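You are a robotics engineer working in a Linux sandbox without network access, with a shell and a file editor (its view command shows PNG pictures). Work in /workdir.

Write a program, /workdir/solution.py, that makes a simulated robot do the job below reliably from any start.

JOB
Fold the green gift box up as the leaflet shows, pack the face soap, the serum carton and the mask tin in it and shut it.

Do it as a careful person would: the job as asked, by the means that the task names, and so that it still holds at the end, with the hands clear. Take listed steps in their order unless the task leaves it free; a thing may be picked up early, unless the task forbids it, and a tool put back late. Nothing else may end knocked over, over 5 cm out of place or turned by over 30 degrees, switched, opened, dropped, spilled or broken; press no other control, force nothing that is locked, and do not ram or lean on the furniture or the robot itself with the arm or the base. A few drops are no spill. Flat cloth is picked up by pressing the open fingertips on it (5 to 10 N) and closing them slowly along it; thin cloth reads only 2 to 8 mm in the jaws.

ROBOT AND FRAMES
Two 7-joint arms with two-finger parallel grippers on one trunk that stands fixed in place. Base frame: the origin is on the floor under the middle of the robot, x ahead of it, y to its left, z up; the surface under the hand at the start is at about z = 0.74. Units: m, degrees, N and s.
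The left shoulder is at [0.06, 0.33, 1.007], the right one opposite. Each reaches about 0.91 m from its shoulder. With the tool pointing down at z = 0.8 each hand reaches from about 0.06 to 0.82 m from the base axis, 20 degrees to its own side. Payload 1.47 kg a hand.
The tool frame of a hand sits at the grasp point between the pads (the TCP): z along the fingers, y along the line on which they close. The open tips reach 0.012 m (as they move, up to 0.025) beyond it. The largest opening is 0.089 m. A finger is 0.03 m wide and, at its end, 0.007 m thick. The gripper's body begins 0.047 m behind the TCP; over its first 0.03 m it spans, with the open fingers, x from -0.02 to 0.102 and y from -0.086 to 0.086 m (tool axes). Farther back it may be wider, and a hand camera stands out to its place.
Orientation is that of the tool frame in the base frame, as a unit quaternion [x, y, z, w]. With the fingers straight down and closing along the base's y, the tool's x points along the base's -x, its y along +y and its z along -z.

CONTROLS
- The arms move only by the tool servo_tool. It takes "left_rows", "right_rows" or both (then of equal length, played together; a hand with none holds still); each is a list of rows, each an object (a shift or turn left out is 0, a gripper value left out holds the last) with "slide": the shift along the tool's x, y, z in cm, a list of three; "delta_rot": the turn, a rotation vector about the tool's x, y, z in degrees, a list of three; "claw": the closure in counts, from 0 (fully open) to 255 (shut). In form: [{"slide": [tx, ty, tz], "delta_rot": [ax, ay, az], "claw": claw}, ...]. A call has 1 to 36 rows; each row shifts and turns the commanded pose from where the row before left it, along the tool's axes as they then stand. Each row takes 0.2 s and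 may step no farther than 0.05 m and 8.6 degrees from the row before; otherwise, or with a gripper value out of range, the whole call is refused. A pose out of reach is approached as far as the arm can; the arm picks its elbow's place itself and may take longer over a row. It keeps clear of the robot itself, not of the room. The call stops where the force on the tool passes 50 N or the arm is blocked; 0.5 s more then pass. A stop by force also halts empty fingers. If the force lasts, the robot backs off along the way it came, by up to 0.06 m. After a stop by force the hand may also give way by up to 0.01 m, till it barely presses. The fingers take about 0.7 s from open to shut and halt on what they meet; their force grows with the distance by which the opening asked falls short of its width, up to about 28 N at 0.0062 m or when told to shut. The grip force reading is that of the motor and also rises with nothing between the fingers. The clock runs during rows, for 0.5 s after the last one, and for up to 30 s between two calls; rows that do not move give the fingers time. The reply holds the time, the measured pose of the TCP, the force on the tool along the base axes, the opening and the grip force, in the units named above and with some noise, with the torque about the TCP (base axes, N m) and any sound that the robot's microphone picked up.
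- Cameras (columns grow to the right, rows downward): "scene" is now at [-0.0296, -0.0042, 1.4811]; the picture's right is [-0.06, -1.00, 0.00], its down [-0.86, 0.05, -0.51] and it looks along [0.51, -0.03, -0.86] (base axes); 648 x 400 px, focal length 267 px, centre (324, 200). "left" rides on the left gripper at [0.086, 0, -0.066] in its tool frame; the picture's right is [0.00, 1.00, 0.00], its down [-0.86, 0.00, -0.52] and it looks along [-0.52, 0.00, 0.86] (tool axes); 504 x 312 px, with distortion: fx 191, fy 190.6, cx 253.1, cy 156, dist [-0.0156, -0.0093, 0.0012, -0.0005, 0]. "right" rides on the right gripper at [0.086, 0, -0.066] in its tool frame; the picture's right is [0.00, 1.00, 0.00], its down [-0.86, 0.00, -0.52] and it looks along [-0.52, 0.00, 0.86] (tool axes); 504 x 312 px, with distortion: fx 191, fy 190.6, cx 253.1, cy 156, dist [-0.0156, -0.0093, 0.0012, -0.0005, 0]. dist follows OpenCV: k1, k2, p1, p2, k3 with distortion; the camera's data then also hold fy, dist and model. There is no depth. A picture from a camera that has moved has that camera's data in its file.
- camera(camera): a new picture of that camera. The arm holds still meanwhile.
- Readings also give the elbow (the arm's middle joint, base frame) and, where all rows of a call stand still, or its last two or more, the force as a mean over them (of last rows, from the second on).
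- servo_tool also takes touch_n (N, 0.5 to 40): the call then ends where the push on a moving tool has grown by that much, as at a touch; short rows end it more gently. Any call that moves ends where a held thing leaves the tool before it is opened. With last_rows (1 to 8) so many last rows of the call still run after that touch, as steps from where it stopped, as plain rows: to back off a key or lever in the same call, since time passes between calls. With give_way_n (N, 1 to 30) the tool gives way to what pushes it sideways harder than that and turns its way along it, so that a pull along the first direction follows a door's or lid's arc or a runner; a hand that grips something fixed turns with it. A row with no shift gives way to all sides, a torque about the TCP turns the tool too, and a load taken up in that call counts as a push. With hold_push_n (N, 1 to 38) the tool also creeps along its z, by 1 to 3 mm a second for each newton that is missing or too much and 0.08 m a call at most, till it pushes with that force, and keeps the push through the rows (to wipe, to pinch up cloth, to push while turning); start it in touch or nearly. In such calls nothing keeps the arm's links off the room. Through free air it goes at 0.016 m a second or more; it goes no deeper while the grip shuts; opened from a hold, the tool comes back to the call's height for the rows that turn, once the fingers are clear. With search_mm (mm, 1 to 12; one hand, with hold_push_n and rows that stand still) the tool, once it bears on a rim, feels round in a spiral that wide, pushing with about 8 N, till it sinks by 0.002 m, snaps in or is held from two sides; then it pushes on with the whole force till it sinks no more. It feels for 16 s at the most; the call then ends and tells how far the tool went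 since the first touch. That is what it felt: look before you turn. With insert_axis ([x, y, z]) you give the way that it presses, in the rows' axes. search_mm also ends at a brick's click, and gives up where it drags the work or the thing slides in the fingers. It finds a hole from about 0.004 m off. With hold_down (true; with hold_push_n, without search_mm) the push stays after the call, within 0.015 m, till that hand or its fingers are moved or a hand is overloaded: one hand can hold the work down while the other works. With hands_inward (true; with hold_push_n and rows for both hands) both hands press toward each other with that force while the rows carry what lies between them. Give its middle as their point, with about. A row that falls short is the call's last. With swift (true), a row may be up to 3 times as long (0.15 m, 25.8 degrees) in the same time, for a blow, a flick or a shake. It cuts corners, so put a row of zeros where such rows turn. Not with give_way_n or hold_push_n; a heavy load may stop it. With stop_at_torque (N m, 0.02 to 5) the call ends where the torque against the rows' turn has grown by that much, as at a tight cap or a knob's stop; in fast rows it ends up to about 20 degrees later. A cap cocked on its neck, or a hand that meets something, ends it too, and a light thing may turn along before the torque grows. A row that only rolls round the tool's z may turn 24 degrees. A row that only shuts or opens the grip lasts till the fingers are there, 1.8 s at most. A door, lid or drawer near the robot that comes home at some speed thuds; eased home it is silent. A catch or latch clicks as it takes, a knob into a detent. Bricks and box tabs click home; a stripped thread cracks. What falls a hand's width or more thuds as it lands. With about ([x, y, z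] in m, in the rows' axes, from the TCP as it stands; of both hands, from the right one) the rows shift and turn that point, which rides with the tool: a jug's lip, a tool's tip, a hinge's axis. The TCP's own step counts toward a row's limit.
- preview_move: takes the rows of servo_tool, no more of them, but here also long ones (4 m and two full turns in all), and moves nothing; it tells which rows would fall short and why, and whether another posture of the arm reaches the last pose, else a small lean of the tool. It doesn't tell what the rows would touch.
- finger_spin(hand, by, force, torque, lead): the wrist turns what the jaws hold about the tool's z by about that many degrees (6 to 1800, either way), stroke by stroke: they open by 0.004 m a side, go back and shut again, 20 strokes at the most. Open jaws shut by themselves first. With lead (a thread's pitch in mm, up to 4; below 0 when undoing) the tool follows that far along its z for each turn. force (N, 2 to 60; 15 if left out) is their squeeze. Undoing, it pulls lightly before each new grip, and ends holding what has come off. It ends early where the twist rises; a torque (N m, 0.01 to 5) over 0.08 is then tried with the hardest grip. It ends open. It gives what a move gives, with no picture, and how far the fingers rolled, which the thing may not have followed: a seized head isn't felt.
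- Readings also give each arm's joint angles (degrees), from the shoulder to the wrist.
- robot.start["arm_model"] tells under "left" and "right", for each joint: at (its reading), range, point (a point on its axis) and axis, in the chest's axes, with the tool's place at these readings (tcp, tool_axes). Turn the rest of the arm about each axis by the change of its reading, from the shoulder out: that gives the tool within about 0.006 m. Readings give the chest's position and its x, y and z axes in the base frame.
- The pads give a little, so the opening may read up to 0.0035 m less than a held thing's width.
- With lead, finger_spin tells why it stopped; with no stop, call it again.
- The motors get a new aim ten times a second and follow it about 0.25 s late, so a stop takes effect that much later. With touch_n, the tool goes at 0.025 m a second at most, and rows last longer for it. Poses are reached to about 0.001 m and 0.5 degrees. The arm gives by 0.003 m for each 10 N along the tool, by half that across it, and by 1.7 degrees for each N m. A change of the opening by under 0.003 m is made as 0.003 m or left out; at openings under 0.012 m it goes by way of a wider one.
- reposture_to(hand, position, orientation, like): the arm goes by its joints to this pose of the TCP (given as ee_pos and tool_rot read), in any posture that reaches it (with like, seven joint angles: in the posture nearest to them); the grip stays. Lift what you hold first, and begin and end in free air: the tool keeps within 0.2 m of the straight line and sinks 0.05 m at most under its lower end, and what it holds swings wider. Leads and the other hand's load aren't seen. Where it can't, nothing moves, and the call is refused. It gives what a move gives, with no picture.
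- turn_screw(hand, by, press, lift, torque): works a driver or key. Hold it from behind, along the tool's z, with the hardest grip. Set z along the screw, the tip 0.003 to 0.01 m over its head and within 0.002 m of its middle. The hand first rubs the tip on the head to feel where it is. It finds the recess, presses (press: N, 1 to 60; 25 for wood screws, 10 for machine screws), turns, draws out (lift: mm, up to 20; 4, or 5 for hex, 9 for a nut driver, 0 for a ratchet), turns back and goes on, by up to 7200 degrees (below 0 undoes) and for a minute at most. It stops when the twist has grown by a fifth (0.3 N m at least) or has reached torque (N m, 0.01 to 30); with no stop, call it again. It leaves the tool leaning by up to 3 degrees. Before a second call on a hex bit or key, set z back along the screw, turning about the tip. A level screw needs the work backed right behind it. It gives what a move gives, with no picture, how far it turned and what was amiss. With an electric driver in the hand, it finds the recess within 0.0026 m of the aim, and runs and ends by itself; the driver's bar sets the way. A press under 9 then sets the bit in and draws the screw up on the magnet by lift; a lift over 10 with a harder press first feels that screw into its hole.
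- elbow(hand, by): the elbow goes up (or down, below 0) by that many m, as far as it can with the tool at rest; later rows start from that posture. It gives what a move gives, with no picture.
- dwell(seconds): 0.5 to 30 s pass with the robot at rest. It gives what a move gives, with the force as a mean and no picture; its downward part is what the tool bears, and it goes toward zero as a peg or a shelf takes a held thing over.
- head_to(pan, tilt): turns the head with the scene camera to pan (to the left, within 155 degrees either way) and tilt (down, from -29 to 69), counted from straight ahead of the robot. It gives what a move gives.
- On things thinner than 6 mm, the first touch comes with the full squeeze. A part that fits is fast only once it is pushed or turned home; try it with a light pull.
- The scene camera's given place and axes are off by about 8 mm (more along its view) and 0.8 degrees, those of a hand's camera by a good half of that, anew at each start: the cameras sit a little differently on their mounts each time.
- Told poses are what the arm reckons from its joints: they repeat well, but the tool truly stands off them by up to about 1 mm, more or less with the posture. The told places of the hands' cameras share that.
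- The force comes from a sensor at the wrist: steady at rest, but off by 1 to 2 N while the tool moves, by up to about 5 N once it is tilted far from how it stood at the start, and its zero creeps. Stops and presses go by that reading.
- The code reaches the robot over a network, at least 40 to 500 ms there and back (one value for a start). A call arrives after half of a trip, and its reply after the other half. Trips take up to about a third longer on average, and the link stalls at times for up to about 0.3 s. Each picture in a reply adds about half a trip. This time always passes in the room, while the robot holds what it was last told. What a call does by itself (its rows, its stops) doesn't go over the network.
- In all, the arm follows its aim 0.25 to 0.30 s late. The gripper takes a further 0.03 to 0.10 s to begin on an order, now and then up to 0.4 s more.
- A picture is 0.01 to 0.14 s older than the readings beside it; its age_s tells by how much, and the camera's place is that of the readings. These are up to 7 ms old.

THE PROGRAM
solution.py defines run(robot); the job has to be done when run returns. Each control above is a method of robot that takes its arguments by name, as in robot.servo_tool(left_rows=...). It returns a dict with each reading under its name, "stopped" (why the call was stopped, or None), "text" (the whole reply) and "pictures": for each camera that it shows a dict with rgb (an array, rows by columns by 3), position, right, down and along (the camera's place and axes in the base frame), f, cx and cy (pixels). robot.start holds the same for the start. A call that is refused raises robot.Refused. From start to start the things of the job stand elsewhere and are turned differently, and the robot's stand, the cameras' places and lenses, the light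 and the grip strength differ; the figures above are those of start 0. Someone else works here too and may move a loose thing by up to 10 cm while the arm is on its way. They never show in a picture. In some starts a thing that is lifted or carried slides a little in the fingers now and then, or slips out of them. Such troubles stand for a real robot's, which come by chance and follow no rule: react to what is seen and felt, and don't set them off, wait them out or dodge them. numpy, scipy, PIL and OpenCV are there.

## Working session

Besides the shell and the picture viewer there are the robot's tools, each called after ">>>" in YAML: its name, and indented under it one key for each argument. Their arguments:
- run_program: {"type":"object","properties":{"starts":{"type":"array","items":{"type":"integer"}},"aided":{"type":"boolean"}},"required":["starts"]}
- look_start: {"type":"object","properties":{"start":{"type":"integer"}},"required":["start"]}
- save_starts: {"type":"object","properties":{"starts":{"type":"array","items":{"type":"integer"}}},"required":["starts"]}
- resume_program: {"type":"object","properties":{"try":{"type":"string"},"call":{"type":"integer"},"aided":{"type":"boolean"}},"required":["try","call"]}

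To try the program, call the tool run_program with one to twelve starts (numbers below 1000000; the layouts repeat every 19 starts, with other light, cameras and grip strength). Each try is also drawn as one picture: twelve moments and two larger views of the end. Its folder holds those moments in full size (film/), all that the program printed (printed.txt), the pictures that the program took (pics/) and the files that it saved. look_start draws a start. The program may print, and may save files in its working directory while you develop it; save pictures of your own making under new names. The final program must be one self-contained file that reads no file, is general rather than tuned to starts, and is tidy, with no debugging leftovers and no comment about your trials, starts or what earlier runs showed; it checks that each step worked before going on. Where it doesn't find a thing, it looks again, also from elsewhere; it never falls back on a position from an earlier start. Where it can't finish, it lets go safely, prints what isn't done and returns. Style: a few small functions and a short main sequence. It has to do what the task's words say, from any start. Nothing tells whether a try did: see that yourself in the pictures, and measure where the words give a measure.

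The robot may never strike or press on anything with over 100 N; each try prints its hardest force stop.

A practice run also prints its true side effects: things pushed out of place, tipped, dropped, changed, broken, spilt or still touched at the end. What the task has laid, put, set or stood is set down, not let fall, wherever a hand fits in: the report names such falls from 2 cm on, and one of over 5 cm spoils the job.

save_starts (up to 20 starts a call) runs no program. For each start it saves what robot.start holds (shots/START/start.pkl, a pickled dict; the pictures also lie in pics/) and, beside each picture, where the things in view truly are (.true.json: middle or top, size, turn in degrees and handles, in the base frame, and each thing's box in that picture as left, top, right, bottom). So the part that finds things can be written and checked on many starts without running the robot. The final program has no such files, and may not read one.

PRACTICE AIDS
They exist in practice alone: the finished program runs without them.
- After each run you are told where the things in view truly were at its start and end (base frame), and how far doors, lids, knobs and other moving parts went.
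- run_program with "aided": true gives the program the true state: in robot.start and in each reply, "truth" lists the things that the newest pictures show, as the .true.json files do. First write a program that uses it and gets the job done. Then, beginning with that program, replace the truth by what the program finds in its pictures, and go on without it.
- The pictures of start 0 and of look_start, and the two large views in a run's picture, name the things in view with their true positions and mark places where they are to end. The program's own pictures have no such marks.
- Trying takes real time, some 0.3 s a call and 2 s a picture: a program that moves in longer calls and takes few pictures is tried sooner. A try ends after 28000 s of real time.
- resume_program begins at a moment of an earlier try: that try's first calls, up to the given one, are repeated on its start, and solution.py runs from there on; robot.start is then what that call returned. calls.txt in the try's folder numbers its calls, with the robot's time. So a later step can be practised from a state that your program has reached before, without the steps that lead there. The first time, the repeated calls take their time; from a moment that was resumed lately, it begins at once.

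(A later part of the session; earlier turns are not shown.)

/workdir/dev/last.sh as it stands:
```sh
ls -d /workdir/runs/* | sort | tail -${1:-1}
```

```bash
cd /workdir/dev; cat p4_job.py; cat hook.py; cat mk2.sh; cat sh2.sh; cat sh3.sh; cat m0.txt
```

```text
class Workplace:
    """The arms, the cameras and what is known of the box: its frame (the arms') and its folds."""

    def __init__(self, robot):
        self.robot, self.folds = robot, {}
        self.arms = Arms(robot, Frame(420, 0, 740, 0))
        self.mounts = {camera: np.zeros(6) for camera in ("scene", *SIDE)}
        self.scene = None

    def view(self, camera):
        return View(self.robot.camera(camera=camera)["pictures"][camera], self.mounts[camera])

    def locate(self):
        """Finds the box anew, with the hands' cameras too if need be. Returns how far it has moved."""
        known, self.scene = self.arms.frame, self.view("scene")
        views, guesses = [self.scene], (known, search_box(self.scene, known, self.folds))
        for camera in (*SIDE, None):
            frame, agreeing = max((fit_box(views, guess, self.folds, (4, 2, 1.5)) for guess in guesses),
                                  key=lambda fit: fit[1])
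            if agreeing >= 30:
                self.arms.frame = frame
                return np.linalg.norm(frame.origin - known.origin) + 2 * abs(frame.yaw - known.yaw)
            if camera:
                views.append(self.view(camera))
        raise Setback("the box is not to be seen")

    def hold(self, hand, spot, push):
        """Holds the box down at `spot` and makes sure of where it then lies."""
        self.arms.approach(hand, spot)
        self.locate()
        self.arms.approach(hand, spot)
        self.arms.press(hand, spot, np.array(push, float))
        if self.locate() > 12:
            raise Setback("the box has moved")

    def is_folded(self, panel, least):
        return True


def attempt(work, name, step, *args, tries=3):
    """Runs a step until its check passes. A step returns that check; the hands go aside for it."""
    for _ in range(tries):
        try:
            check = step(work, *args)
            work.arms.park()
            work.locate()
            if check():
                return
            print(f"{name}: not done yet")
        except Setback as setback:
            print(f"{name}: {setback}")
            work.arms.park()
    raise Unfinished(name)


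# ---------------------------------------------------------------- finding and squaring the blank

def survey(work):
    """Finds the blank, the table's height and, from views all round, the errors of the cameras."""
    arms = work.arms
    work.robot.head_to(pan=10, tilt=58)
    arms.park()
    work.mounts = {camera: np.zeros(6) for camera in work.mounts}
    scene = work.view("scene")
    blank = search_box(scene, Frame(420, 150, arms.frame.origin[2], 0), {})
    arms.frame = Frame(*blank.origin, 0)
    arms.approach("left", waypoint(30 * Z, lean=-10))
    arms.go("left", [waypoint(30 * Z, lean=-10)])
    if not arms.go("left", [waypoint(-30 * Z, lean=-10)], step=4, touch_n=3):
        raise Setback("no table under the hand")
    height = blank.origin[2] + arms.where("left")[2] - tip_height(tool_axes(0, -10, 0)) - 3
    arms.go("left", [waypoint(100 * Z)])
    views = []
    for yaw in 0, 90, 180:
        arms.move({hand: [waypoint((0, 150 * s - 30, 150), yaw * s, -8 * s)] for hand, s in SIDE.items()})
        views += [work.view(hand) for hand in SIDE]
    arms.park()
    scene = work.view("scene")
    blank = search_box(scene, Frame(*blank.origin[:2], height, 0), {})
    blank = fit_box(views, blank, {}, (25, 12, 6))[0]
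    blank = fit_box(views, blank, {}, (6, 3, 2), [work.mounts[hand] for hand in SIDE])[0]
    arms.frame, agreeing = fit_box(views + [scene], blank, {}, (12, 6, 3, 2), list(work.mounts.values()))
    return lambda: agreeing > 400


def square_blank(work):
    """Drags the blank under two fingers until it lies square to the robot with room all round."""
    arms, spots = work.arms, {"left": (0, 220, 3), "right": (0, 0, 3)}
    goal = free_place(work.scene, arms.frame, {}, (-175, 220, -240, 150), (420, 150))

    def gaps():
        return {hand: arms.frame.from_base(goal.to_base(spot)) - spot for hand, spot in spots.items()}

    for _ in range(6):
        widest = max(map(np.linalg.norm, gaps().values()))
        if widest < 8:
            break
        # The card follows the fingers by a little over half of their way.
        pull = {hand: gap * min(1, 100 / widest) for hand, gap in gaps().items()}
        start = {hand: waypoint(spots[hand] - 0.4 * pull[hand], -arms.frame.yaw, -15 * s)
                 for hand, s in SIDE.items()}
        arms.move({hand: [shifted(start[hand], 90 * Z)] for hand in SIDE})
        if work.locate() > 12:
            continue
        arms.move({hand: [shifted(start[hand], 8 * Z)] * 2 for hand in SIDE})
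        arms.move({hand: [shifted(start[hand], -2.5 * Z)] * 3 + [shifted(start[hand], 1.8 * pull[hand] - 2.5 * Z)]
                   for hand in SIDE}, step=12)
        arms.move({hand: [shifted(arms.aim(hand), 90 * Z)] for hand in SIDE})
        work.locate()
    return lambda: max(map(np.linalg.norm, gaps().values())) < 20


# ---------------------------------------------------------------- folding

def flap_finger(crease, out, yaw, lean=0):
    """A function that gives waypoints for the shut fingers, narrow side on to a flap.

    It takes the place of their inner corner (outward from the crease, height), their tilt
    outward and their lean to the side.
    """
    crease, out = np.array([*crease, 0.0]), np.array([*out, 0.0])

    def finger(reach, z, tilt=-4, lean=lean):
        angles = yaw, lean - tilt * out[1], tilt * out[0]
        axes = tool_axes(*angles)
        corner = FINGER_HALF[0] * axes[:, 0] * np.sign(axes[:, 0] @ out) + FINGER_HALF[1] * abs(axes[2, 1]) * Z
        return waypoint(crease + reach * out + z * Z + corner, *angles)

    return finger


def lift_flap(arms, hand, finger, length, gap=9, push=18):
    """Raises a flap off the table by pushing hard on its cut edge while going up."""
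    out = (finger(1, 0) - finger(0, 0))[:3]

    def arc(angle, share, lower=0):
        cos, sin = cos_sin(angle)
        return finger(offset + length * cos - bite * share, table + length * sin - lower)

    arms.approach(hand, finger(length + gap, 0))
    arms.go(hand, [finger(length + gap, 5)] * 3)
    unloaded, table = arms.force(hand), 0
    for _ in range(4):
        table -= 1.5
        arms.go(hand, [finger(length + gap, table)] * 3)
        support = (arms.force(hand) - unloaded)[2]
        if support > 1:
            break
    table += (support - 2.5) * COMPLIANCE[2]
    offset, bite = 0, 0.7 * push
    for _ in range(4):
        arms.go(hand, [arc(0, 1)] * 3, step=4)
        missing = push - (arms.force(hand) - unloaded) @ out
        if missing < 2:
            break
        bite += 0.8 * missing
    else:
        raise Setback("the finger missed the flap's edge")
    offset = (arms.where(hand) - finger(length, 0))[:3] @ out
    bite += offset
    # The first lift leaves the flap a little raised, so that the second gets well under its edge.
    arms.go(hand, [arc(*at) for at in ((4, 1), (8, 1), (13, 1), (18, 1), (24, 0.9), (30, 0.8), (35, 0.7))])
    arms.go(hand, [arc(25, 0.5), arc(15, 0), finger(offset + length + 3, 6), finger(offset + length + 3, 1.5)], step=8)
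    lower = length * cos_sin(10)[1] + table - 1.5
    arms.go(hand, [arc(*at, lower) for at in ((10, 1), (10, 1), (15, 1), (20, 1), (26, 0.9), (32, 0.8),
                                               (38, 0.6), (45, 0.4))], step=6)


def fold_side(work, place, s):
    """Folds a side wall right down on to the floor, from where it springs back upright."""
    arms, (hand, holder) = work.arms, tuple(SIDE)[::s]
    work.hold(holder, waypoint((-12 * s, -10 * s, 3), -90 * s, 35 * s), (8 * s, 0, -33))
    finger = flap_finger((96.5 * s, 25 * s), (s, 0), 0)
    lift_flap(arms, hand, finger, 51)
    lean = -25 * s
    arms.go(hand, [finger(20, 35, 8, lean / 2), finger(0, 37, 20, lean), finger(-15, 34, 20, lean)], step=8)
    arms.go(hand, [finger(*at, 0, lean) for at in ((-30, 30), (-40, 17), (-44, 8), (-44, 8), (-30, 34),
                                                   (-10, 40), (-30, 30), (-44, 8), (-44, 8))], step=12)
    arms.wait(4)
    arms.go(hand, [finger(-38, 35, 0, lean), finger(-10, 55, 20, lean), finger(20, 70, 20, lean)], step=20)
    work.folds[f"{place} side"] = 90
    return lambda: work.is_folded(f"{place} side", 75)


def fold_ear(work, place, s, end, t):
    """Sweeps an ear round, low down, until it lies along its side wall; it springs back square."""
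    arms, (hand, holder) = work.arms, tuple(SIDE)[::t]

    def finger(inward, onward, z=14, tilt=0):
        return waypoint((s * (96.5 - inward), t * (83.2 + onward), z), 90 * t - 90, -25 * t, -tilt * s)

    work.hold(holder, waypoint((0, -52 * t, 3), -90 * t, 35 * t), (0, 0, -20))
    arms.approach(hand, finger(-68, 45, tilt=16))
    arms.go(hand, [finger(-68, 45, tilt=16)])
    arms.go(hand, [finger(-20, 48, tilt=6)] + [finger(*at) for at in (
        (0, 45), (25, 32), (42, 5), (46, -20), (42, -33), (32, -37), (32, -37))], step=15)
    arms.wait(1.5)
    arms.go(hand, [finger(46, -25), finger(44, 0), finger(42, 25), finger(42, 35, 90)], step=25)
    work.folds[f"{place} {end} ear"] = 88
    return lambda: work.is_folded(f"{place} {end} ear", 70)


def crease_inner_wall(work):
    """Breaks the inner wall's crease with the wall top held flat.

    The wall top has to stay stiff: it then keeps the inner wall off the floor as that swings in.
    """
    finger = flap_finger((0, -144.4), (0, -1), -270)
    work.hold("left", waypoint((-8, -146.5, 3), 0, -42, 12), (0, -4, -30))
    lift_flap(work.arms, "right", finger, 50.6)
    work.view("right")
    work.arms.go("right", [finger(62, 40, 4), finger(75, 60, 4)], step=15)
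    work.folds["inner wall"] = 16
    return lambda: work.is_folded("inner wall", 10)


def bend_inner_wall(work):
    """Pushes the inner wall over with a level stroke, which leaves the front wall lying."""
    arms, finger = work.arms, flap_finger((0, -144.4), (0, -1), -270)
    work.hold("left", waypoint((0, 55, 3), 90, -35), (0, -4, -30))
    arms.approach("right", finger(60, 0, 15))
    arms.go("right", [finger(60, 10, 15)])
    for at in ((40, 12), (31, 18), (20, 28), (9, 40), (0, 41), (-10, 39), (-18, 33), (-23, 28)):
        arms.go("right", [finger(*at, 15)], step=8)
        work.view("right")
    arms.go("right", [finger(*at, 15) for at in ((0, 41), (30, 45), (40, 80))], step=20)
    work.folds["inner wall"] = 71
    return lambda: work.is_folded("inner wall", 55)


def raise_front(work):
    """Raises the front wall against the ears, from where it springs halfway back."""
    arms, finger = work.arms, flap_finger((0, -86.6), (0, -1), -270)
    work.hold("left", waypoint((0, 55, 3), 90, -35), (0, -4, -30))
    lift_flap(arms, "right", finger, 59, gap=32)
    work.view("right")
    arms.go("right", [finger(25, 34, 4), finger(2, 40, 10), finger(2, 40, 10)], step=8)
    work.view("right")
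    arms.go("right", [finger(50, 36, 10), finger(65, 80, 10)], step=20)
    work.folds["front wall"] = 46
    return lambda: work.is_folded("front wall", 30)


def roll_front(work):
    """Takes the front wall astride, squeezes it round the ears and presses its tabs home."""
    arms = work.arms

    def jaws(v, z, lean, width=50):   # (v, z) is the tip of the inner finger
        cos, sin = cos_sin(lean)
        return waypoint((45, v - width / 2 * cos, z - width / 2 * sin), -180, lean, 0, width)

    def closing(width):
        lean = np.interp(width, [18, 22.4, 28.5, 37.3, 47.4], [0, 10, 20, 30, 40])
        cos, sin = cos_sin(lean)
        return jaws(-88.5 + width * cos, 18 + width * sin, lean, width)

    def squeeze(width, z=16):
        return [waypoint((45, -82.7, z), -180, width=width)] * 3

    holder = waypoint((-52, -5, 3), 10, -35, -9)
    work.hold("left", holder, (0, -4, -30))
    arms.approach("right", jaws(-150, 100, 50))
    arms.go("right", [jaws(-135, 66, 50)])
    arms.go("right", [jaws(*at) for at in ((-116, 72, 50), (-100, 77, 50), (-83, 78, 50), (-68, 76, 50),
                                           (-56, 70, 50), (-53, 60, 45), (-51, 51, 41))], step=10)
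    work.view("right")
    arms.go("right", [closing(width) for width in np.repeat(np.arange(46.5, 24, -3.5), 2)] + squeeze(25, 8))
    work.view("right")
    for _ in range(3):
        arms.go("right", squeeze(0, 8) * 2)
        work.view("right")
        arms.go("right", squeeze(0, 14), step=2)
        work.view("right")
        arms.go("right", squeeze(0, 20), step=2)
        work.view("right")
        if arms.width("right") < 14:
            break
        arms.go("right", squeeze(25, 20) + squeeze(25, 8))
    else:
        arms.go("right", squeeze(60) + [shifted(squeeze(60)[0], 85 * Z)])
        raise Unfinished("the inner wall sticks")
    work.folds.update({"front wall": 90, "wall top": 80, "inner wall": 99})

    ridge = waypoint((-52, -85, 47), 10, -35, -9)
    here = arms.where("left")
    arms.go("left", [here, shifted(here, 4 * Z), shifted(here, 90 * Z),
                     shifted(ridge, 53 * Z), shifted(ridge, 21 * Z)])
    arms.go("right", squeeze(13))
    arms.go("left", [ridge] * 3, step=5)
    for deeper in range(1, 5):
        arms.go("right", squeeze(0))
        work.view("right")
        if arms.clicks >= 2:
            break
        arms.go("right", squeeze(13))
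        arms.go("left", [shifted(ridge, -2 * deeper * Z)] * 3)
    arms.go("left", [shifted(ridge, 53 * Z), shifted(ridge, (-5, 100, 83))])
    arms.go("right", squeeze(30) + [shifted(squeeze(30)[0], 85 * Z)])
    return lambda: arms.clicks >= 2


def slide_box(work):
    """Draws the box by its front wall toward the tray, so that both hands reach the lid."""
    arms, grip = work.arms, waypoint((0, -83, 28), width=34)
    goal = free_place(work.scene, arms.frame, work.folds, (-100, 100, -105, 150), (arms.frame.origin[0], 20))
    arms.approach("right", grip)
    work.locate()
    arms.go("right", [shifted(grip, 72 * Z), grip] + [waypoint(grip[:3])] * 4)
    arms.frame = goal
    arms.go("right", [waypoint(grip[:3])], step=15)
    arms.go("right", [grip] * 3 + [shifted(grip, 72 * Z)])
    return lambda: np.linalg.norm(arms.frame.origin - goal.origin) < 20


def bend_flap(arms, hand, finger, length, angle, lean, seconds):
    """Bends a lifted flap on to `angle`, holds it there and lets it spring back."""
    def at(angle):
        cos, sin = cos_sin(angle)
        return finger(0.78 * length * cos + 1.5 * sin, 1.5 + 0.78 * length * sin - 1.5 * cos, 10, lean)

    arms.go(hand, [finger(0.45 * length, 0.63 * length, 4, 0.6 * lean), at(90)], step=8)
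    arms.go(hand, [at(angle) for angle in np.linspace(100, angle, 5)] + [at(angle)] * 2, step=10)
    arms.wait(seconds)
    arms.go(hand, [at(angle - 25), finger(0, length + 6, 10, lean), finger(10, length + 50, 10, lean)], step=20)


def fold_wing(work, place, s):
    """Folds a wing right over: it must spring back to square or less to get past the side wall."""
    arms, (hand, holder) = work.arms, tuple(SIDE)[::s]
    work.hold(holder, waypoint((-25 * s, 230 - 25 * s, 3), 90 - 90 * s, 35 * s), (8 * s, 0, -33))
    finger = flap_finger((92 * s, 230 + 25 * s), (s, 0), 90 * s - 90, -8 * s)
    lift_flap(arms, hand, finger, 44)
    bend_flap(arms, hand, finger, 44, 165, -20 * s, 5)
    work.folds[f"{place} wing"] = 95
    return lambda: work.is_folded(f"{place} wing", 80)


def fold_tuck(work):
    """Folds the tuck just past square: its spring against the front wall keeps the box shut."""
    work.hold("right", waypoint((-25, 205, 3), 0, 35), (0, 8, -33))
    finger = flap_finger((0, 301), (0, 1), 90)
    lift_flap(work.arms, "left", finger, 45)
    bend_flap(work.arms, "left", finger, 45, 100, 0, 0.5)
    work.folds["tuck"] = 53
    return lambda: work.is_folded("tuck", 35)


def about(crease, radius, angle):
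    """A point in the middle plane of the box, `angle` up from the v axis about a crease (v, z)."""
    return np.array([0, *(crease + radius * np.array(cos_sin(angle)))])


BACK_CREASE, LID_CREASE = (86.6, 1.5), (86.6, 52.4)


def lid_pusher(point, lean):
    return waypoint(point + FINGER_HALF[1] * tool_axes(0, lean, 0)[:, 1], 0, lean)


def behind_lid(angle):
    return lid_pusher(about(BACK_CREASE, 190, angle), np.interp(angle, [50, 90], [-60, -40]))


def raise_back(work):
    """Lifts lid and back wall by the tuck; they stay up far enough to be pushed from behind."""
    arms = work.arms

    def by_tuck(angle, width=0, off=22):
        lean = 1.08 * angle - 38
        point = about(BACK_CREASE, 214.4 + min(angle, 1.6), angle) - off * tool_axes(0, lean, 0)[:, 2]
        return waypoint(point, 0, lean, 0, width)

    work.hold("right", waypoint((0, -20, 3), -90, 35), (0, 0, -25))
    arms.go("left", [by_tuck(0, 40, 130), by_tuck(0, 40)] + [by_tuck(0)] * 4)
    if arms.width("left") < 1.5:
        raise Setback("the fingers missed the tuck")
    arms.go("left", [by_tuck(angle) for angle in (*range(6, 85, 6), 84, 84, 84, *range(78, 41, -6))])
    arms.go("left", [by_tuck(42, 30)] * 3 + [by_tuck(42, 30, 90)])
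    work.folds.update({"back wall": 30, "tuck": 51})
    return lambda: work.is_folded("back wall", 18)


def shut_lid(work):
    """Pushes the lid over and down while the other hand steadies the box and guides the tuck in."""
    arms = work.arms

    def on_lid(rise):
        point = about(LID_CREASE, 130, 180 - rise) + about((0, 0), 1.5, 90 - rise)
        return lid_pusher(point, np.interp(rise, [20, 90], [-25, -40]))

    def on_tuck(rise, angle, radius=26):
        point = about(about(LID_CREASE, 163.4, 180 - rise)[1:], radius, 180 - rise + angle)
        return waypoint(point - FINGER_HALF[1] * tool_axes(0, 50, 0)[:, 1] - 1.5 * Y, -180, 50)

    work.hold("right", waypoint((0, -82, 55), -180, 50), (0, 0, -10))
    arms.approach("left", shifted(behind_lid(24), 80 * Y), 150)
    arms.go("left", [shifted(behind_lid(24), 80 * Y)] + [behind_lid(angle) for angle in range(24, 91, 11)])
    arms.go("left", [on_lid(rise) for rise in range(80, 39, -10)], step=15)
    here = arms.where("right")
    arms.go("right", [here, shifted(here, 12 * Z), waypoint((0, -150, 85), -180, 50)], step=15)
    arms.go("left", [on_lid(rise) for rise in (32, 26, 20)], step=10)
    work.folds.update({"back wall": 90, "lid": 70})
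    work.locate()
    arms.go("left", [on_lid(20)])
    arms.go("right", [on_tuck(20, angle) for angle in (20, 45, 65, 85, 106)], step=10)
    work.locate()
    arms.move({"left": [on_lid(rise) for rise in (18, 16, 14, 12.5)],
               "right": [on_tuck(rise, angle, radius) for rise, angle, radius in
                         ((18, 106, 26), (16, 105, 25), (14, 103, 22), (12.5, 101, 19))]})
    work.locate()
    arms.go("right", [waypoint((0, -150, 85), -180, 50)])
    arms.go("left", [on_lid(rise) for rise in (8, 4, 0, -2)], step=5)
    arms.wait(10)
    work.folds.update({"back wall": 88, "lid": 92, "tuck": 88})
    return lambda: True


def steps():
    yield "finding the blank", survey
    yield "squaring the blank", square_blank
    ends = ("near", -1), ("far", 1)
    for place, s in ends:
        yield f"folding the {place} side", fold_side, place, s
    for end, t in ("back", 1), ("front", -1):
        for place, s in ends:
            yield f"folding the {place} {end} ear", fold_ear, place, s, end, t
    yield "creasing the inner wall", crease_inner_wall
    yield "bending the inner wall", bend_inner_wall
    yield "raising the front wall", raise_front
    yield "locking the front wall", roll_front
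    yield "bringing the box to the tray", slide_box
    for place, s in ends:
        yield f"folding the {place} wing", fold_wing, place, s
    yield "folding the tuck", fold_tuck
    yield "raising the back wall", raise_back
    yield "shutting the lid", shut_lid


def run(robot):
    work = Workplace(robot)
    try:
        for step in steps():
            attempt(work, *step)
    except Unfinished as step:
        print(f"Not done: {step}, and all that follows it.")

# ------------------------------------------------ DEV HOOK
import pickle, time, json, sys
WATCH=globals().get('WATCH',('wall',))
DRY=globals().get('DRY',False)
np.set_printoptions(suppress=True,linewidth=200)
LOG=open('log.txt','w'); G={'n':0,'T':{},'step':''}; DUMP=[]
def log(*a): print(*[np.round(x,1) if isinstance(x,(np.ndarray,float)) else x for x in a],file=LOG); LOG.flush()
KEYS=('time','left_','right_','chest','head','left joints','right joints','stops so far')
SHORT={'left side':'near side','right side':'far side','left back ear':'near back ear','right back ear':'far back ear','left front ear':'near front ear','right front ear':'far front ear','left lid wing':'near wing','right lid wing':'far wing','lid flap':'tuck'}
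def tnote(r):
    T={}
    for t in r.get('truth',[]) or []:
        n=t['name'].replace('green gift box ',''); T[SHORT.get(n,n)]=t
    G['T'].update(T); return T
def tframe(T):
    g=T.get('green gift box')
    if not g: return None
    ax=[np.array(T[n]['axis'])*s for n,s in (('back wall',1),('front wall',-1),('lid',1)) if n in T and 'axis' in T[n]]
    yaw=np.degrees(np.arctan2(*np.mean(ax,0)[1::-1])) if ax else g['yaw']
    return Frame(*np.array(g['centre'][:2])*1000,740,np.clip(yaw,g['yaw']-.5,g['yaw']+.5))
def tfolds(T): return {k:t['now'] for k,t in T.items() if 'now' in t}
class Spy:
    def __init__(s,r): s.r=r; s.start=r.start; s.Refused=r.Refused; tnote(r.start)
    def __getattr__(s,k):
        def f(**kw):
            r=getattr(s.r,k)(**kw); G['n']+=1; T=tnote(r)
            if k=='camera':
                G['now']=T
                if kw['camera']!='scene' and sys._getframe(2).f_code.co_name not in ('survey','locate','<listcomp>'): log('  v',G['n'],{k:round(v) for k,v in tfolds(T).items() if any(w in k for w in WATCH)})
                if not DRY: DUMP.append(dict(n=G['n'],step=G['step'],cam=kw['camera'],pic={a:(cv2.imencode('.png',b)[1] if a=='rgb' else b) for a,b in r['pictures'][kw['camera']].items()},T=T,folds=dict(G['work'].folds),frame=(*G['work'].arms.frame.origin,G['work'].arms.frame.yaw),mount=G['work'].mounts[kw['camera']].copy(),
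                    hands={h:(r.get(h+'_ee_pos'),r.get(h+'_tool_rot'),r.get(h+'_width')) for h in SIDE}))
            extra=' | '.join(l for l in r['text'].split('\n') if l and not l.startswith(KEYS))
            if extra and k not in ('camera',) and extra!='taken' and 'held thing left' not in extra and 'as was asked' not in extra or 'heard' in extra: log('  !',G['n'],extra[:150])
            G['last']=(k,kw)
            return r
        return f
_note=Arms.note
def note(s,r):
    _note(s,r); k,kw=G['last']
    for h in SIDE:
        F=s.force(h); e=(s.measured(h)[0]-s.command[h][0])@s.frame.axes
        if h+'_rows' in kw or kw.get('hand')==h: log('   m',G['n'],h[0].upper(),s.where(h)[:3],'e',e,'F',F,'w',s.width(h),'q',*[int(a) for a in r[h+'_joint angles']])
        if np.linalg.norm(F)<2 and np.linalg.norm(e)>6: log('  ! off',G['n'],h,e)
Arms.note=note
_locate=Workplace.locate
def locate(s):
    if DRY:
        s.robot.camera(camera='scene'); return 0
    known=s.arms.frame
    try: moved=_locate(s)
    except Setback:
        if not TRUTH: raise
        log('  ! locate failed'); moved=0
    t=tframe(G['now']); f=s.arms.frame
    F=tfolds(G['now']); ch={k:round(v) for k,v in F.items() if abs(v-G.setdefault('F',{}).get(k,0))>1.5}; G['F'].update({k:F[k] for k in ch})
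    if t:
        log('  c',G['n'],'true',np.array([*t.origin[:2],t.yaw]),'err',np.array([*(f.origin-t.origin)[:2],f.yaw-t.yaw]),ch or '')
        if TRUTH: s.arms.frame=t; moved=np.linalg.norm(t.origin-known.origin)+2*abs(t.yaw-known.yaw)
    else: log('  c',G['n'],np.array([*f.origin,f.yaw]),ch or '')
    return moved
Workplace.locate=locate
_attempt=attempt
def attempt(work,name,*a,**k):
    G['step']=name; log('STEP',name,G['n']); _attempt(work,name,*a,**k)
_print=print
def print(*a,**k):
    _print(*a,**k)
    if 'file' not in k: log('  ! PRINT',*a)
_init=Workplace.__init__
def init(s,r): _init(s,r); G['work']=s
Workplace.__init__=init
_steps=steps
def NOMINAL(st):
    n=st[0].replace('folding the ','')
    if n in PANELS: return {n:95 if 'wing' in n else 53 if n=='tuck' else 89}
    return {'raising the front wall':{'front wall':46,'wall top':40,'inner wall':20},'locking the front wall':{'front wall':90,'wall top':80,'inner wall':99},'raising the back wall':{'back wall':30}}.get(n,{})
_view=Workplace.view
if DRY: Workplace.view=lambda s,c:None
def steps():
    w=G['work']; on=not FROM
    if FROM:
        w.robot.camera(camera='scene'); w.arms.frame=tframe(G['T']); [w.folds.update(NOMINAL(st)) for st in __import__('itertools').takewhile(lambda st:not st[0].startswith(FROM),_steps())]; w.folds.update(tfolds(G['T'])); w.arms.clicks=2*(w.folds.get('inner wall',0)>90)
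        if MOUNTS: w.mounts.update({k:np.array(v,float) for k,v in MOUNTS.items()})
        w.locate()
    for st in _steps():
        on=on or st[0].startswith(FROM)
        if TO and st[0].startswith(TO): return
        if on: yield st
        if on and st[1] is survey: log('MOUNTS',json.dumps({k:np.round(v,2).tolist() for k,v in w.mounts.items()}),'z',w.arms.frame.origin[2])
_run=run
def run(robot):
    try: _run(Spy(robot))
    finally:
        if not DRY: pickle.dump(DUMP,open('dump.pkl','wb'))
# sh mk2.sh "TRUTH=1;FROM='';TO=''"
cd /workdir/dev; cat p1_base.py p2_arms.py p3_sight.py p4_job.py > main.py; (cat main.py; echo "TRUTH=1;FROM=TO='';MOUNTS=None"; echo "$1"; cat hook.py) > ../solution.py
# sh sh2.sh [rundir] [grep pattern]: compact log
D=${1:-$(/workdir/dev/last.sh)}; sed 's/  */ /g; s/\[ /[/g; s/ \]/]/g; s/\. / /g; s/\.\]/]/g' $D/log.txt | grep -E "${2:-^STEP|^ !|^ c|MOUNTS}" | cut -c1-170; grep -A8 Traceback $D/printed.txt | tail -4
sh /workdir/dev/sh2.sh "$2" "${1:-^STEP|^ !|^ m |^ v|^ c}" | grep -v ' taken$' | sed "s/ q .*//; s/'//g; s/ wall//g; s/back: -*0,* *//; s/ w 0.0//"
MOUNTS={"scene": [9.14, 0.34, -6.67, -0.56, -0.62, -0.11], "left": [3.09, -0.76, 8.25, -0.41, -0.4, 0.45], "right": [-0.07, 0.65, -7.14, 0.65, -0.28, 0.32]}
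```

```bash
cd /workdir; ls runs | tail -12; ls runs/049_start0 runs/052_start0; grep -n "def lift_flap" -A36 runs/049_start0/solution.py; grep -n "def raise_front" -A75 runs/049_start0/solution.py
```

```text
041_start0
042_start0
043_start0
044_start10
045_start0
046_start0
047_start0
048_start14
049_start0
050_start0
051_start0
052_start0
runs/049_start0:
calls.txt
dump.pkl
film
film.png
log.txt
pics
printed.txt
solution.py

runs/052_start0:
calls.txt
dump.pkl
film
film.png
log.txt
pics
printed.txt
solution.py
488:def lift_flap(arms, hand, crease, out, length, yaw, lean=0, twice=True):
489-    """Raises a flap off the table by pushing hard on its cut edge while going up.
490-
491-    Returns a function that gives waypoints for the finger's inner corner at a distance
492-    outward from the crease and a height, tilted outward and leaning sideways.
493-    """
494-    crease, out, push = np.array([*crease, 0.0]), np.array([*out, 0.0]), 18
495-
496-    def finger(reach, z, tilt=-4, lean=lean):
497-        angles = yaw, lean - tilt * out[1], tilt * out[0]
498-        axes = tool_axes(*angles)
499-        corner = FINGER_HALF[0] * axes[:, 0] * np.sign(axes[:, 0] @ out) + FINGER_HALF[1] * abs(axes[2, 1]) * Z
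500-        return waypoint(crease + reach * out + z * Z + corner, *angles)
501-
502-    def arc(angle, share, lower=0):
503-        cos, sin = cos_sin(angle)
504-        return finger(length * cos - bite * share, table + length * sin - lower)
505-
506-    arms.approach(hand, finger(length + 9, 0))
507-    arms.go(hand, [finger(length + 9, 5)] * 3)
508-    unloaded, table = arms.force(hand), 0
509-    for _ in range(4):
510-        table -= 1.5
511-        arms.go(hand, [finger(length + 9, table)] * 3)
512-        support = (arms.force(hand) - unloaded)[2]
513-        if support > 1:
514-            break
515-    table += (support - 2.5) * COMPLIANCE[2]
516-    bite = 0.7 * push
517-    for _ in range(4):
518-        arms.go(hand, [arc(0, 1)] * 3, step=4)
519-        missing = push - (arms.force(hand) - unloaded) @ out
520-        if missing < 2:
521-            break
522-        bite += 0.8 * missing
523-    else:
524-        raise Setback("the finger missed the flap's edge")
570:def raise_front(work):
571-    """Raises the front wall and bends the inner wall over the ears, to set the three creases."""
572-    arms = work.arms
573-    work.hold("left", waypoint((0, 55, 3), 90, -35), (0, -4, -30))
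574-    finger = lift_flap(arms, "right", (0, -138), (0, -1), 57, -90, twice=False)
575-    over = ((-112, 62, 30), (-97, 76, 30), (-72, 80, 28), (-55, 70, 22), (-47, 54, 15), (-47, 42, 15), (-50, 33, 15))
576-    back = ((-45, 55, 15), (-50, 85, 25), (-90, 115, 35), (-170, 110, 45))
577-    arms.go("right", [finger(30, 35, 5), finger(15, 38, 15)]
578-            + [waypoint((0, v, z), -180, lean) for v, z, lean in over], step=15)
579-    arms.go("right", [waypoint((0, v, z), -180, lean) for v, z, lean in back], step=20)
580-    work.folds.update({"front wall": 45, "wall top": 10, "inner wall": 56})
581-    return lambda: work.is_folded("front wall", 25)
582-
583-
584-def roll_front(work):
585-    """Takes the front wall astride, squeezes it round the ears and presses its tabs home."""
586-    arms = work.arms
587-
588-    def jaws(v, z, lean, width=50):   # (v, z) is the tip of the inner finger
589-        cos, sin = cos_sin(lean)
590-        return waypoint((45, v - width / 2 * cos, z - width / 2 * sin), -180, lean, 0, width)
591-
592-    def closing(width):
593-        lean = np.interp(width, [18, 22.4, 28.5, 37.3, 47.4], [0, 10, 20, 30, 40])
594-        cos, sin = cos_sin(lean)
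595-        return jaws(-88.5 + width * cos, 18 + width * sin, lean, width)
596-
597-    def squeeze(width):
598-        return [waypoint((45, -82.7, 16), -180, width=width)] * 3
599-
600-    work.hold("left", waypoint((0, 55, 3), 90, -35), (0, -4, -30))
601-    arms.approach("right", jaws(-150, 100, 50))
602-    arms.go("right", [jaws(-135, 66, 50)])
603-    arms.go("right", [jaws(*at) for at in ((-116, 72, 50), (-100, 77, 50), (-83, 78, 50), (-68, 76, 50),
604-                                           (-56, 70, 50), (-53, 60, 45), (-51, 51, 41))], step=10)
605-    arms.go("right", [closing(width) for width in np.repeat(np.arange(46.5, 18, -3.5), 2)] + squeeze(0) * 2)
606-    work.folds.update({"front wall": 90, "wall top": 80, "inner wall": 99})
607-
608-    ridge = waypoint((-52, -85, 47), 10, -35, -9)
609-    here = arms.where("left")
610-    arms.go("left", [here, shifted(here, 4 * Z), shifted(here, 90 * Z),
611-                     shifted(ridge, (-5, 100, 83)), shifted(ridge, 53 * Z), shifted(ridge, 21 * Z)])
612-    arms.go("right", squeeze(13))
613-    arms.go("left", [ridge] * 3, step=5)
614-    for deeper in range(1, 5):
615-        arms.go("right", squeeze(0))
616-        if arms.clicks >= 2:
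617-            break
618-        arms.go("right", squeeze(13))
619-        arms.go("left", [shifted(ridge, -2 * deeper * Z)] * 3)
620-    arms.go("left", [shifted(ridge, 53 * Z), shifted(ridge, (-5, 100, 83))])
621-    arms.go("right", squeeze(30) + [shifted(squeeze(30)[0], 85 * Z)])
622-    return lambda: arms.clicks >= 2
623-
624-
625-def slide_box(work):
626-    """Draws the box by its front wall toward the tray, so that both hands reach the lid."""
627-    arms, grip = work.arms, waypoint((0, -83, 28), width=34)
628-    goal = free_place(work.scene, arms.frame, work.folds, (-100, 100, -105, 150), (arms.frame.origin[0], 20))
629-    arms.approach("right", grip)
630-    work.locate()
631-    arms.go("right", [shifted(grip, 72 * Z), grip] + [waypoint(grip[:3])] * 4)
632-    arms.frame = goal
633-    arms.go("right", [waypoint(grip[:3])], step=15)
634-    arms.go("right", [grip] * 3 + [shifted(grip, 72 * Z)])
635-    return lambda: np.linalg.norm(arms.frame.origin - goal.origin) < 20
636-
637-
638-def bend_flap(arms, hand, finger, length, angle, lean, seconds):
639-    """Bends a lifted flap on to `angle`, holds it there and lets it spring back."""
640-    def at(angle):
641-        cos, sin = cos_sin(angle)
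642-        return finger(0.78 * length * cos + 1.5 * sin, 1.5 + 0.78 * length * sin - 1.5 * cos, 10, lean)
643-
644-    arms.go(hand, [finger(0.45 * length, 0.63 * length, 4, 0.6 * lean), at(90)], step=8)
645-    arms.go(hand, [at(angle) for angle in np.linspace(100, angle, 5)] + [at(angle)] * 2, step=10)
```

```bash
cd /workdir; sh dev/sh3.sh '' runs/052_start0 | head -80; sh dev/sh2.sh runs/049_start0 | head -70
```

```text
 c 2 true [400 148 1.1] err [-0 0.1 0] {inner: 16, top: 45, far back ear: 88, near back ear: 89}
STEP locking the front 2
 m 3 L [-53 -5.3 100.4] e [-0.9 -0.4 0.5] F [-0.1 0 -0.5]
 c 4 true [400 148 1.1] err [0 0.1 -0] {near side: 89, near front ear: 89, front: 46, far side: 89, far front ear: 90}
 m 5 L [-52.9 -5.4 100.4] e [-0.9 -0.4 0.5] F [-0.5 0.2 -0.5]
 m 6 L [-53.5 -5.5 12.1] e [-1.4 -0.4 0.3] F [0.1 0.2 -0.2]
 m 7 L [-53.9 -4.2 4.1] e [-1 -2.9 6.4] F [2.1 -4.3 13.6]
 m 8 L [-54.1 -3.8 3.4] e [-1.5 -0.5 10.9] F [-2.1 7.8 29]
 m 9 L [-54 -3.8 3.5] e [-0.2 -2.5 12] F [1.8 0.6 29.5]
 m 10 L [-54 -3.8 3.5] e [-1.2 -0.6 11.4] F [-0.4 5.2 28]
 c 11 true [400 148 1.1] err [-0.4 0.3 -0.1] {near side: 87, near back ear: 40}
 m 12 R [42.8 -166.6 100.4] e [-2.1 -0.5 0.4] F [0.7 0.7 -1.4] w 50.3
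 m 13 R [42.6 -151.2 46.9] e [-2.3 -0.2 0] F [0.9 0.7 -1.3] w 50.3
 m 14 R [42.1 -69.7 37] e [-2.7 0 2.3] F [0.9 0.2 1] w 50.3
 v 15 {wall top: 70, front: 89, inner: 24, }
 m 16 R [41.7 -77.6 13.5] e [0 0 0] F [0.7 1.9 1.2] w 24.0
 m 17 L [-53.4 -5.8 3.5] e [-0.8 -2.4 11.5] F [-1.7 5.5 33.3]
 m 17 R [43.5 -77.8 12.1] e [-1.5 4.8 4.1] F [-2.8 6 5] w 24.5
 v 18 {inner: 64, front: 89, top: 96, }
 m 19 R [43.6 -80.1 12.6] e [-1.3 2.2 4.6] F [-4.3 1.3 8.6] w 19.6
 v 20 {inner: 84, front: 89, top: 82, }
 m 21 R [43.8 -84.8 13.1] e [-1.1 -2 -0.9] F [-1.4 -2 0.4] w 9.2
 v 22 {inner: 109, front: 90, top: 71, }
 m 23 R [44.2 -84 15.5] e [-1 -1.2 -4.5] F [-1.3 -0.9 -12.4] w 9.2
 v 24 {inner: 109, front: 90, top: 71, }
 m 25 L [-51.3 -85.1 66.7] e [0.6 -0.1 -1.3] F [-0.1 0.1 -0.1]
 m 26 R [45.2 -83.3 15.9] e [0.2 -0.5 -0.1] F [0.4 0.6 -0.1] w 13.3
 ! 27 heard: click, click
 m 27 L [-51.8 -86.2 55] e [0 -0.8 7.8] F [-1.6 4.3 23]
 m 28 R [45.5 -84.4 16.5] e [0.5 -1.7 0.5] F [-0.5 -3.6 1.9] w 9.5
 v 29 {wall top: 90, inner: 90, front: 90, }
 m 30 L [-56.6 15.3 128.8] e [0.2 0.3 -1.2] F [0.1 0.1 -0.3]
 m 31 R [45.1 -83.6 100.9] e [-0 -0.8 -0.1] F [0.1 0.4 0] w 30.4
 m 32 L [5 341.8 219.1] e [-1.9 0.2 -0.9] F [-0.1 0 -0.1]
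 m 32 R [123.5 -380.3 211.1] e [0.1 0.5 1.1] F [0.2 0.3 -0.2] w 30.4
 m 33 L [7 342.1 219.4] e [0.1 0.5 -0.6] F [-0.5 0.3 0]
 m 34 R [123.7 -381.1 209.8] e [0.3 -0.3 -0.2] F [0.4 0.2 -0.5] w 30.4
 c 35 true [401 148 1.1] err [-0 0.6 0] {near back ear: 61, top: 89}
STEP finding the blank 0
 ! 8 stopped in row 9 (left hand): the force on the tool changed by as much as was asked; the commanded pose now lies on the row's line, as far along as th
 c 26 true [404 169 -0.5] err [0.3 0.5 -0] 
MOUNTS {"scene": [9.14, 0.34, -6.67, -0.56, -0.62, -0.11], "left": [3.09, -0.76, 8.25, -0.41, -0.4, 0.45], "right": [-0.07, 0.65, -7.14, 0.65, -0.28, 0.32]} z 739.3
STEP squaring the blank 26
 c 28 true [404 169 -0.5] err [0.1 0.6 -0] 
 c 32 true [400 146 0] err [-0.6 0.5 -0.4] 
 c 36 true [400 146 0] err [-0.5 0.6 -0.4] 
STEP folding the near side 36
 c 38 true [400 146 0] err [-0.4 0.6 -0.4] 
 c 45 true [400 145 0] err [-0.1 1.3 -0.4] 
 c 60 true [400 146 0] err [-0.3 0.7 -0.1] {'near back ear': -41}
STEP folding the far side 60
 c 62 true [400 146 0] err [-0.8 0.6 -0.2] {'near side': 93, 'near front ear': -37}
 c 67 true [400 146 0] err [-0.5 0.8 -0.2] 
 c 82 true [399 147 1.1] err [-0.7 0.5 -0.2] {'far back ear': -37, 'far front ear': -39}
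STEP folding the near back ear 82
 c 84 true [399 147 1.1] err [-0.7 0.6 -0.2] {'far side': 92}
 c 89 true [399 147 1.1] err [-0.6 0.8 -0.2] 
 c 98 true [399 147 1.1] err [-0.4 0.5 -0.1] {'near back ear': 89}
STEP folding the far back ear 98
 c 100 true [399 147 1.1] err [-0.6 0.7 -0.2] {'near side': 88}
 c 105 true [399 147 1.1] err [-0.4 0.8 -0.2] 
 c 114 true [399 147 1.1] err [1.2 0.7 0.2] {'far back ear': 88}
STEP folding the near front ear 114
 c 116 true [399 147 1.1] err [1.2 0.6 0.1] {'far side': 88}
 c 122 true [399 147 1.1] err [0.8 0.6 0] 
 c 131 true [400 147 1.1] err [0.4 0.7 0.2] 
STEP folding the far front ear 131
 c 133 true [400 147 1.1] err [0.1 0.6 0] {'near front ear': 89}
 c 139 true [400 147 1.1] err [0.4 0.6 0.1] 
 c 148 true [400 147 1.1] err [0.5 0.8 0.1] 
STEP raising the front wall 148
 c 150 true [400 147 1.1] err [0.5 0.7 0.1] {'far front ear': 90}
 c 156 true [400 147 1.1] err [0.5 0.8 0.1] 
 c 167 true [400 148 1.1] err [0.5 1.8 0] {'inner wall': 16, 'wall top': 45}
STEP locking the front wall 167
 c 169 true [400 148 1.1] err [0.6 1.9 0] {'near side': 89, 'front wall': 46}
 c 175 true [400 148 1.1] err [0.6 2.5 -0] 
 ! 188 stopped in row 3 (left hand): the force on the tool passed its limit at 51 N (the readings are from after the stop); the commanded pose is now the mea
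 ! PRINT locking the front wall: stopped in row 3 (left hand): the force on the tool passed its limit at 51 N (the readings are from after the stop); the commanded pose i
 c 193 true [456 -273 90.5] err [184.6 -175.7 -36.2] {'wall top': 81, 'front wall': 89, 'inner wall': 86, 'far side': 90, 'back wall': -2}
 ! 194 left hand out of reach, approached as far as the arm can: row 23 (row 23: the arm would meet the other arm; short by 0.034 m and 2.0 degrees)
 ! 195 left hand out of reach, approached as far as the arm can: row 1 (row 1: the arm would meet the other arm; short by 0.033 m and 2.0 degrees)
 ! 196 left hand out of reach, approached as far as the arm can: row 1 (row 1: the arm would meet the other arm; short by 0.006 m and 0.0 degrees)
 ! PRINT locking the front wall: the box is not to be seen
 ! 203 right hand out of reach, approached as far as the arm can: row 4 (row 4: the arm would meet the other arm; short by 0.005 m and 0.0 degrees)
 ! 204 right hand out of reach, approached as far as the arm can: row 1 (row 1: the arm would meet the other arm; short by 0.021 m and 1.0 degrees)
  File "solution.py", line 851, in run
    try: _run(Spy(robot))
         ~~~~^^^^^^^^^^^^
  File "solution.py", line 762, in run
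```

```bash
cd /workdir; sed -n 524,537p runs/049_start0/solution.py; sh dev/sh3.sh '' runs/049_start0 | awk '/STEP raising the front/,/STEP locking/' ; cat dev/dry2.py | head -80; cat dev/vshow.py
```

```text
        raise Setback("the finger missed the flap's edge")
    offset = (arms.where(hand) - finger(length, 0))[:3] @ out
    crease, bite = crease + offset * out, bite + offset
    top = ((30, 0.8), (35, 0.7)) if twice else ((30, 0.7), (36, 0.5))
    arms.go(hand, [arc(*at) for at in ((4, 1), (8, 1), (13, 1), (18, 1), (24, 0.9), *top)])
    if twice:   # the flap now stays a little raised, so the finger gets well under its edge
        arms.go(hand, [arc(25, 0.5), arc(15, 0), finger(length + 3, 6), finger(length + 3, 1.5)], step=8)
        lower = length * cos_sin(10)[1] + table - 1.5
        arms.go(hand, [arc(*at, lower) for at in ((10, 1), (10, 1), (15, 1), (20, 1), (26, 0.9), (32, 0.8),
                                                   (38, 0.6), (45, 0.4))], step=6)
    return finger


def fold_side(work, place, s):
STEP raising the front 148
 m 149 L [-0.9 55 99.6] e [-0.8 0 -0.4] F [0.3 0.1 -0.7]
 c 150 true [400 147 1.1] err [0.5 0.7 0.1] {far front ear: 90}
 m 151 L [-0.4 54.5 100] e [-0.4 -0.5 0] F [-0.3 0.3 -0.5]
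 m 152 L [-0.2 55 16.5] e [-0.1 0 -0.5] F [0 0.1 -0.1]
 m 153 L [-0.6 56.5 11.3] e [-0.5 -2.1 8.3] F [-6.3 -0.6 27.5]
 m 154 L [-0.5 56.4 11.3] e [3.6 -0 8.4] F [-1.1 0.2 25.6]
 m 155 L [-0.5 56.5 11.2] e [4.4 1.3 9.6] F [-2 4.2 29.2]
 c 156 true [400 147 1.1] err [0.5 0.8 0.1] 
 m 157 R [-0.7 -219.8 100.1] e [-0.7 -0.3 0.1] F [0.3 0.8 0.2]
 m 158 R [-0.4 -219.8 6.1] e [-0.4 -0.3 0.1] F [0.3 0.3 0.2]
 m 159 R [0.3 -218.9 1.6] e [0.3 0.4 2.1] F [-0.4 -0.6 4.2]
 m 160 R [0.3 -209.3 1.8] e [0.5 -11 1.7] F [-3.6 -20 14]
 m 161 R [-0.3 -199.8 32.5] e [-0.1 -6.8 -1.1] F [-0.8 -12.5 4]
 m 162 R [1.1 -46.5 38.1] e [0.9 3.4 5] F [-0.1 1.1 5.1]
 m 163 R [-0.1 -169.5 110.5] e [-0.2 0.4 0.5] F [0.6 0.6 -1.4]
 m 164 L [7.4 341.9 220.9] e [0.5 -0.4 0.2] F [-0.1 0.3 0.2]
 m 164 R [121.3 -379.9 211] e [-0.1 0.6 0.3] F [0.3 0.4 -0.2]
 m 165 L [7.3 342 220.9] e [0.4 -0.2 0.2] F [0 0.1 0.1]
 m 166 R [121.4 -380.9 211.1] e [-0 -0.4 0.4] F [0.4 0.4 -0.1]
 c 167 true [400 148 1.1] err [0.5 1.8 0] {inner: 16, top: 45}
STEP locking the front 167
"""python3 dry2.py starts... : kinematic check of ../solution.py from the squared pose on"""
import sys,os,pickle,numpy as np
import dry
from multiprocessing import Pool
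GOAL={0:(400,150,20),1:(415,230,95),2:(520,185,50),3:(415,150,20),4:(465,235,85),5:(410,220,75),6:(420,150,20),7:(465,150,20),8:(400,165,30),9:(460,150,20),10:(420,150,20),11:(415,185,50),12:(420,195,60),13:(420,215,75),14:(420,285,145),15:(420,150,20),16:(420,150,20),17:(370,225,80),18:(425,255,120)}
src=open('/workdir/solution.py').read(); os.chdir('/workdir/tmp')
def one(i):
    g={'DRY':True}; exec(src,g); f=dry.Fake(i); Frame=g['Frame']
    def force(s,h):
        L=sys._getframe(1).f_locals
        if 'unloaded' not in L: return np.zeros(3)
        return L['out']*18+[0,0,2.5] if 'out' in L else -L['push']
    g['Arms'].force=force; g['Workplace'].is_folded=lambda *a:True
    g['free_place']=lambda *a: Frame(GOAL[i][0],GOAL[i][2],740,0)
    w=g['Workplace'](g['Spy'](f)); w.arms.frame=Frame(*GOAL[i][:2],740,0); w.arms.clicks=2; w.arms.width=lambda h:3
    w.arms.park(); names={}
    for st in g['_steps']():
        if st[1].__name__ in ('survey','square_blank') or (os.environ.get('ONLY') and not any(k in st[0] for k in os.environ['ONLY'].split(',')+['to the tray'])): continue
        n=f.n; st[1](w,*st[2:]); w.arms.park()
        for k in range(n+1,f.n+1): names[k]=(''.join(x[0] for x in st[0].split() if x!='the'),k-n)
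    by={}
    for (n,k),v in f.bad.items():
        if 'pole' in k or n not in names: continue
        by.setdefault((names[n][0],k),[]).append((names[n][1],v))
    return f'{i} '+'; '.join(f"{s}:{k} {min(v for n,v in l):.0f}@{','.join(str(n) for n,v in l[:3])}" for (s,k),l in by.items() if min(v for n,v in l)<(10 if i else 15) and (not i or not k.startswith("L") or "col" in k))[:600]
with Pool(2) as p: print('\n'.join(p.map(one,list(map(int,sys.argv[1:])))))
"""python3 vshow.py run n... : dump pictures with model (true frame+true folds: red) and borders found (assumed folds)"""
import sys,pickle,glob,cv2,numpy as np
g={}; exec(open('/workdir/dev/main.py').read(),g); globals().update({k:v for k,v in g.items() if not k.startswith('__')})
h=open('/workdir/dev/hook.py').read(); exec(h[h.index('def tframe'):h.index('class Spy')])
def load(run): return pickle.load(open(glob.glob(f'/workdir/runs/{run}_*')[0]+'/dump.pkl','rb'))
def view(d): return View({**d['pic'],'rgb':cv2.imdecode(d['pic']['rgb'],1)},d['mount'])
def tile(d,fr,folds,S=3,size=(300,170),extra=None):
    v=view(d); im=cv2.resize(np.ascontiguousarray(v.picture['rgb'][...,::-1]),None,fx=S,fy=S,interpolation=cv2.INTER_CUBIC)
    P=lambda p:np.int32(np.round((p+.5)*S-.5))
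    for f in panel_faces(folds,fr.from_base(v.eye)).values(): cv2.polylines(im,[P(v.project(fr.to_base(f)))],True,(0,0,255),1)
    if extra is not None:
        for p in P(extra): cv2.circle(im,tuple(map(int,p)),2,(255,255,0),-1)
    c=P(v.project(fr.to_base([0,60,20]))); w,hh=size[0]*S,size[1]*S
    o=cv2.getRectSubPix(im,(w,hh),tuple(map(float,c))); cv2.putText(o,f"{d['n']} {d['cam']}",(5,15),0,.5,(255,0,0),2); return o
def grid(T,cols=2,path='/workdir/tmp/m.png'):
    T=T+[0*T[0]]*(-len(T)%cols); cv2.imwrite(path,np.vstack([np.hstack(T[i:i+cols]) for i in range(0,len(T),cols)]))
if __name__=='__main__':
    D={d['n']:d for d in load(sys.argv[1])}; T=[]
    for n in map(int,sys.argv[2:]):
        d=D[n]; fr=tframe(d['T']) or Frame(*d['frame'])
        T.append(tile(d,fr,d['folds'],size=(240,150),extra=find_border(view(d),fr,d['folds'],2)[2]))
    grid(T)
```

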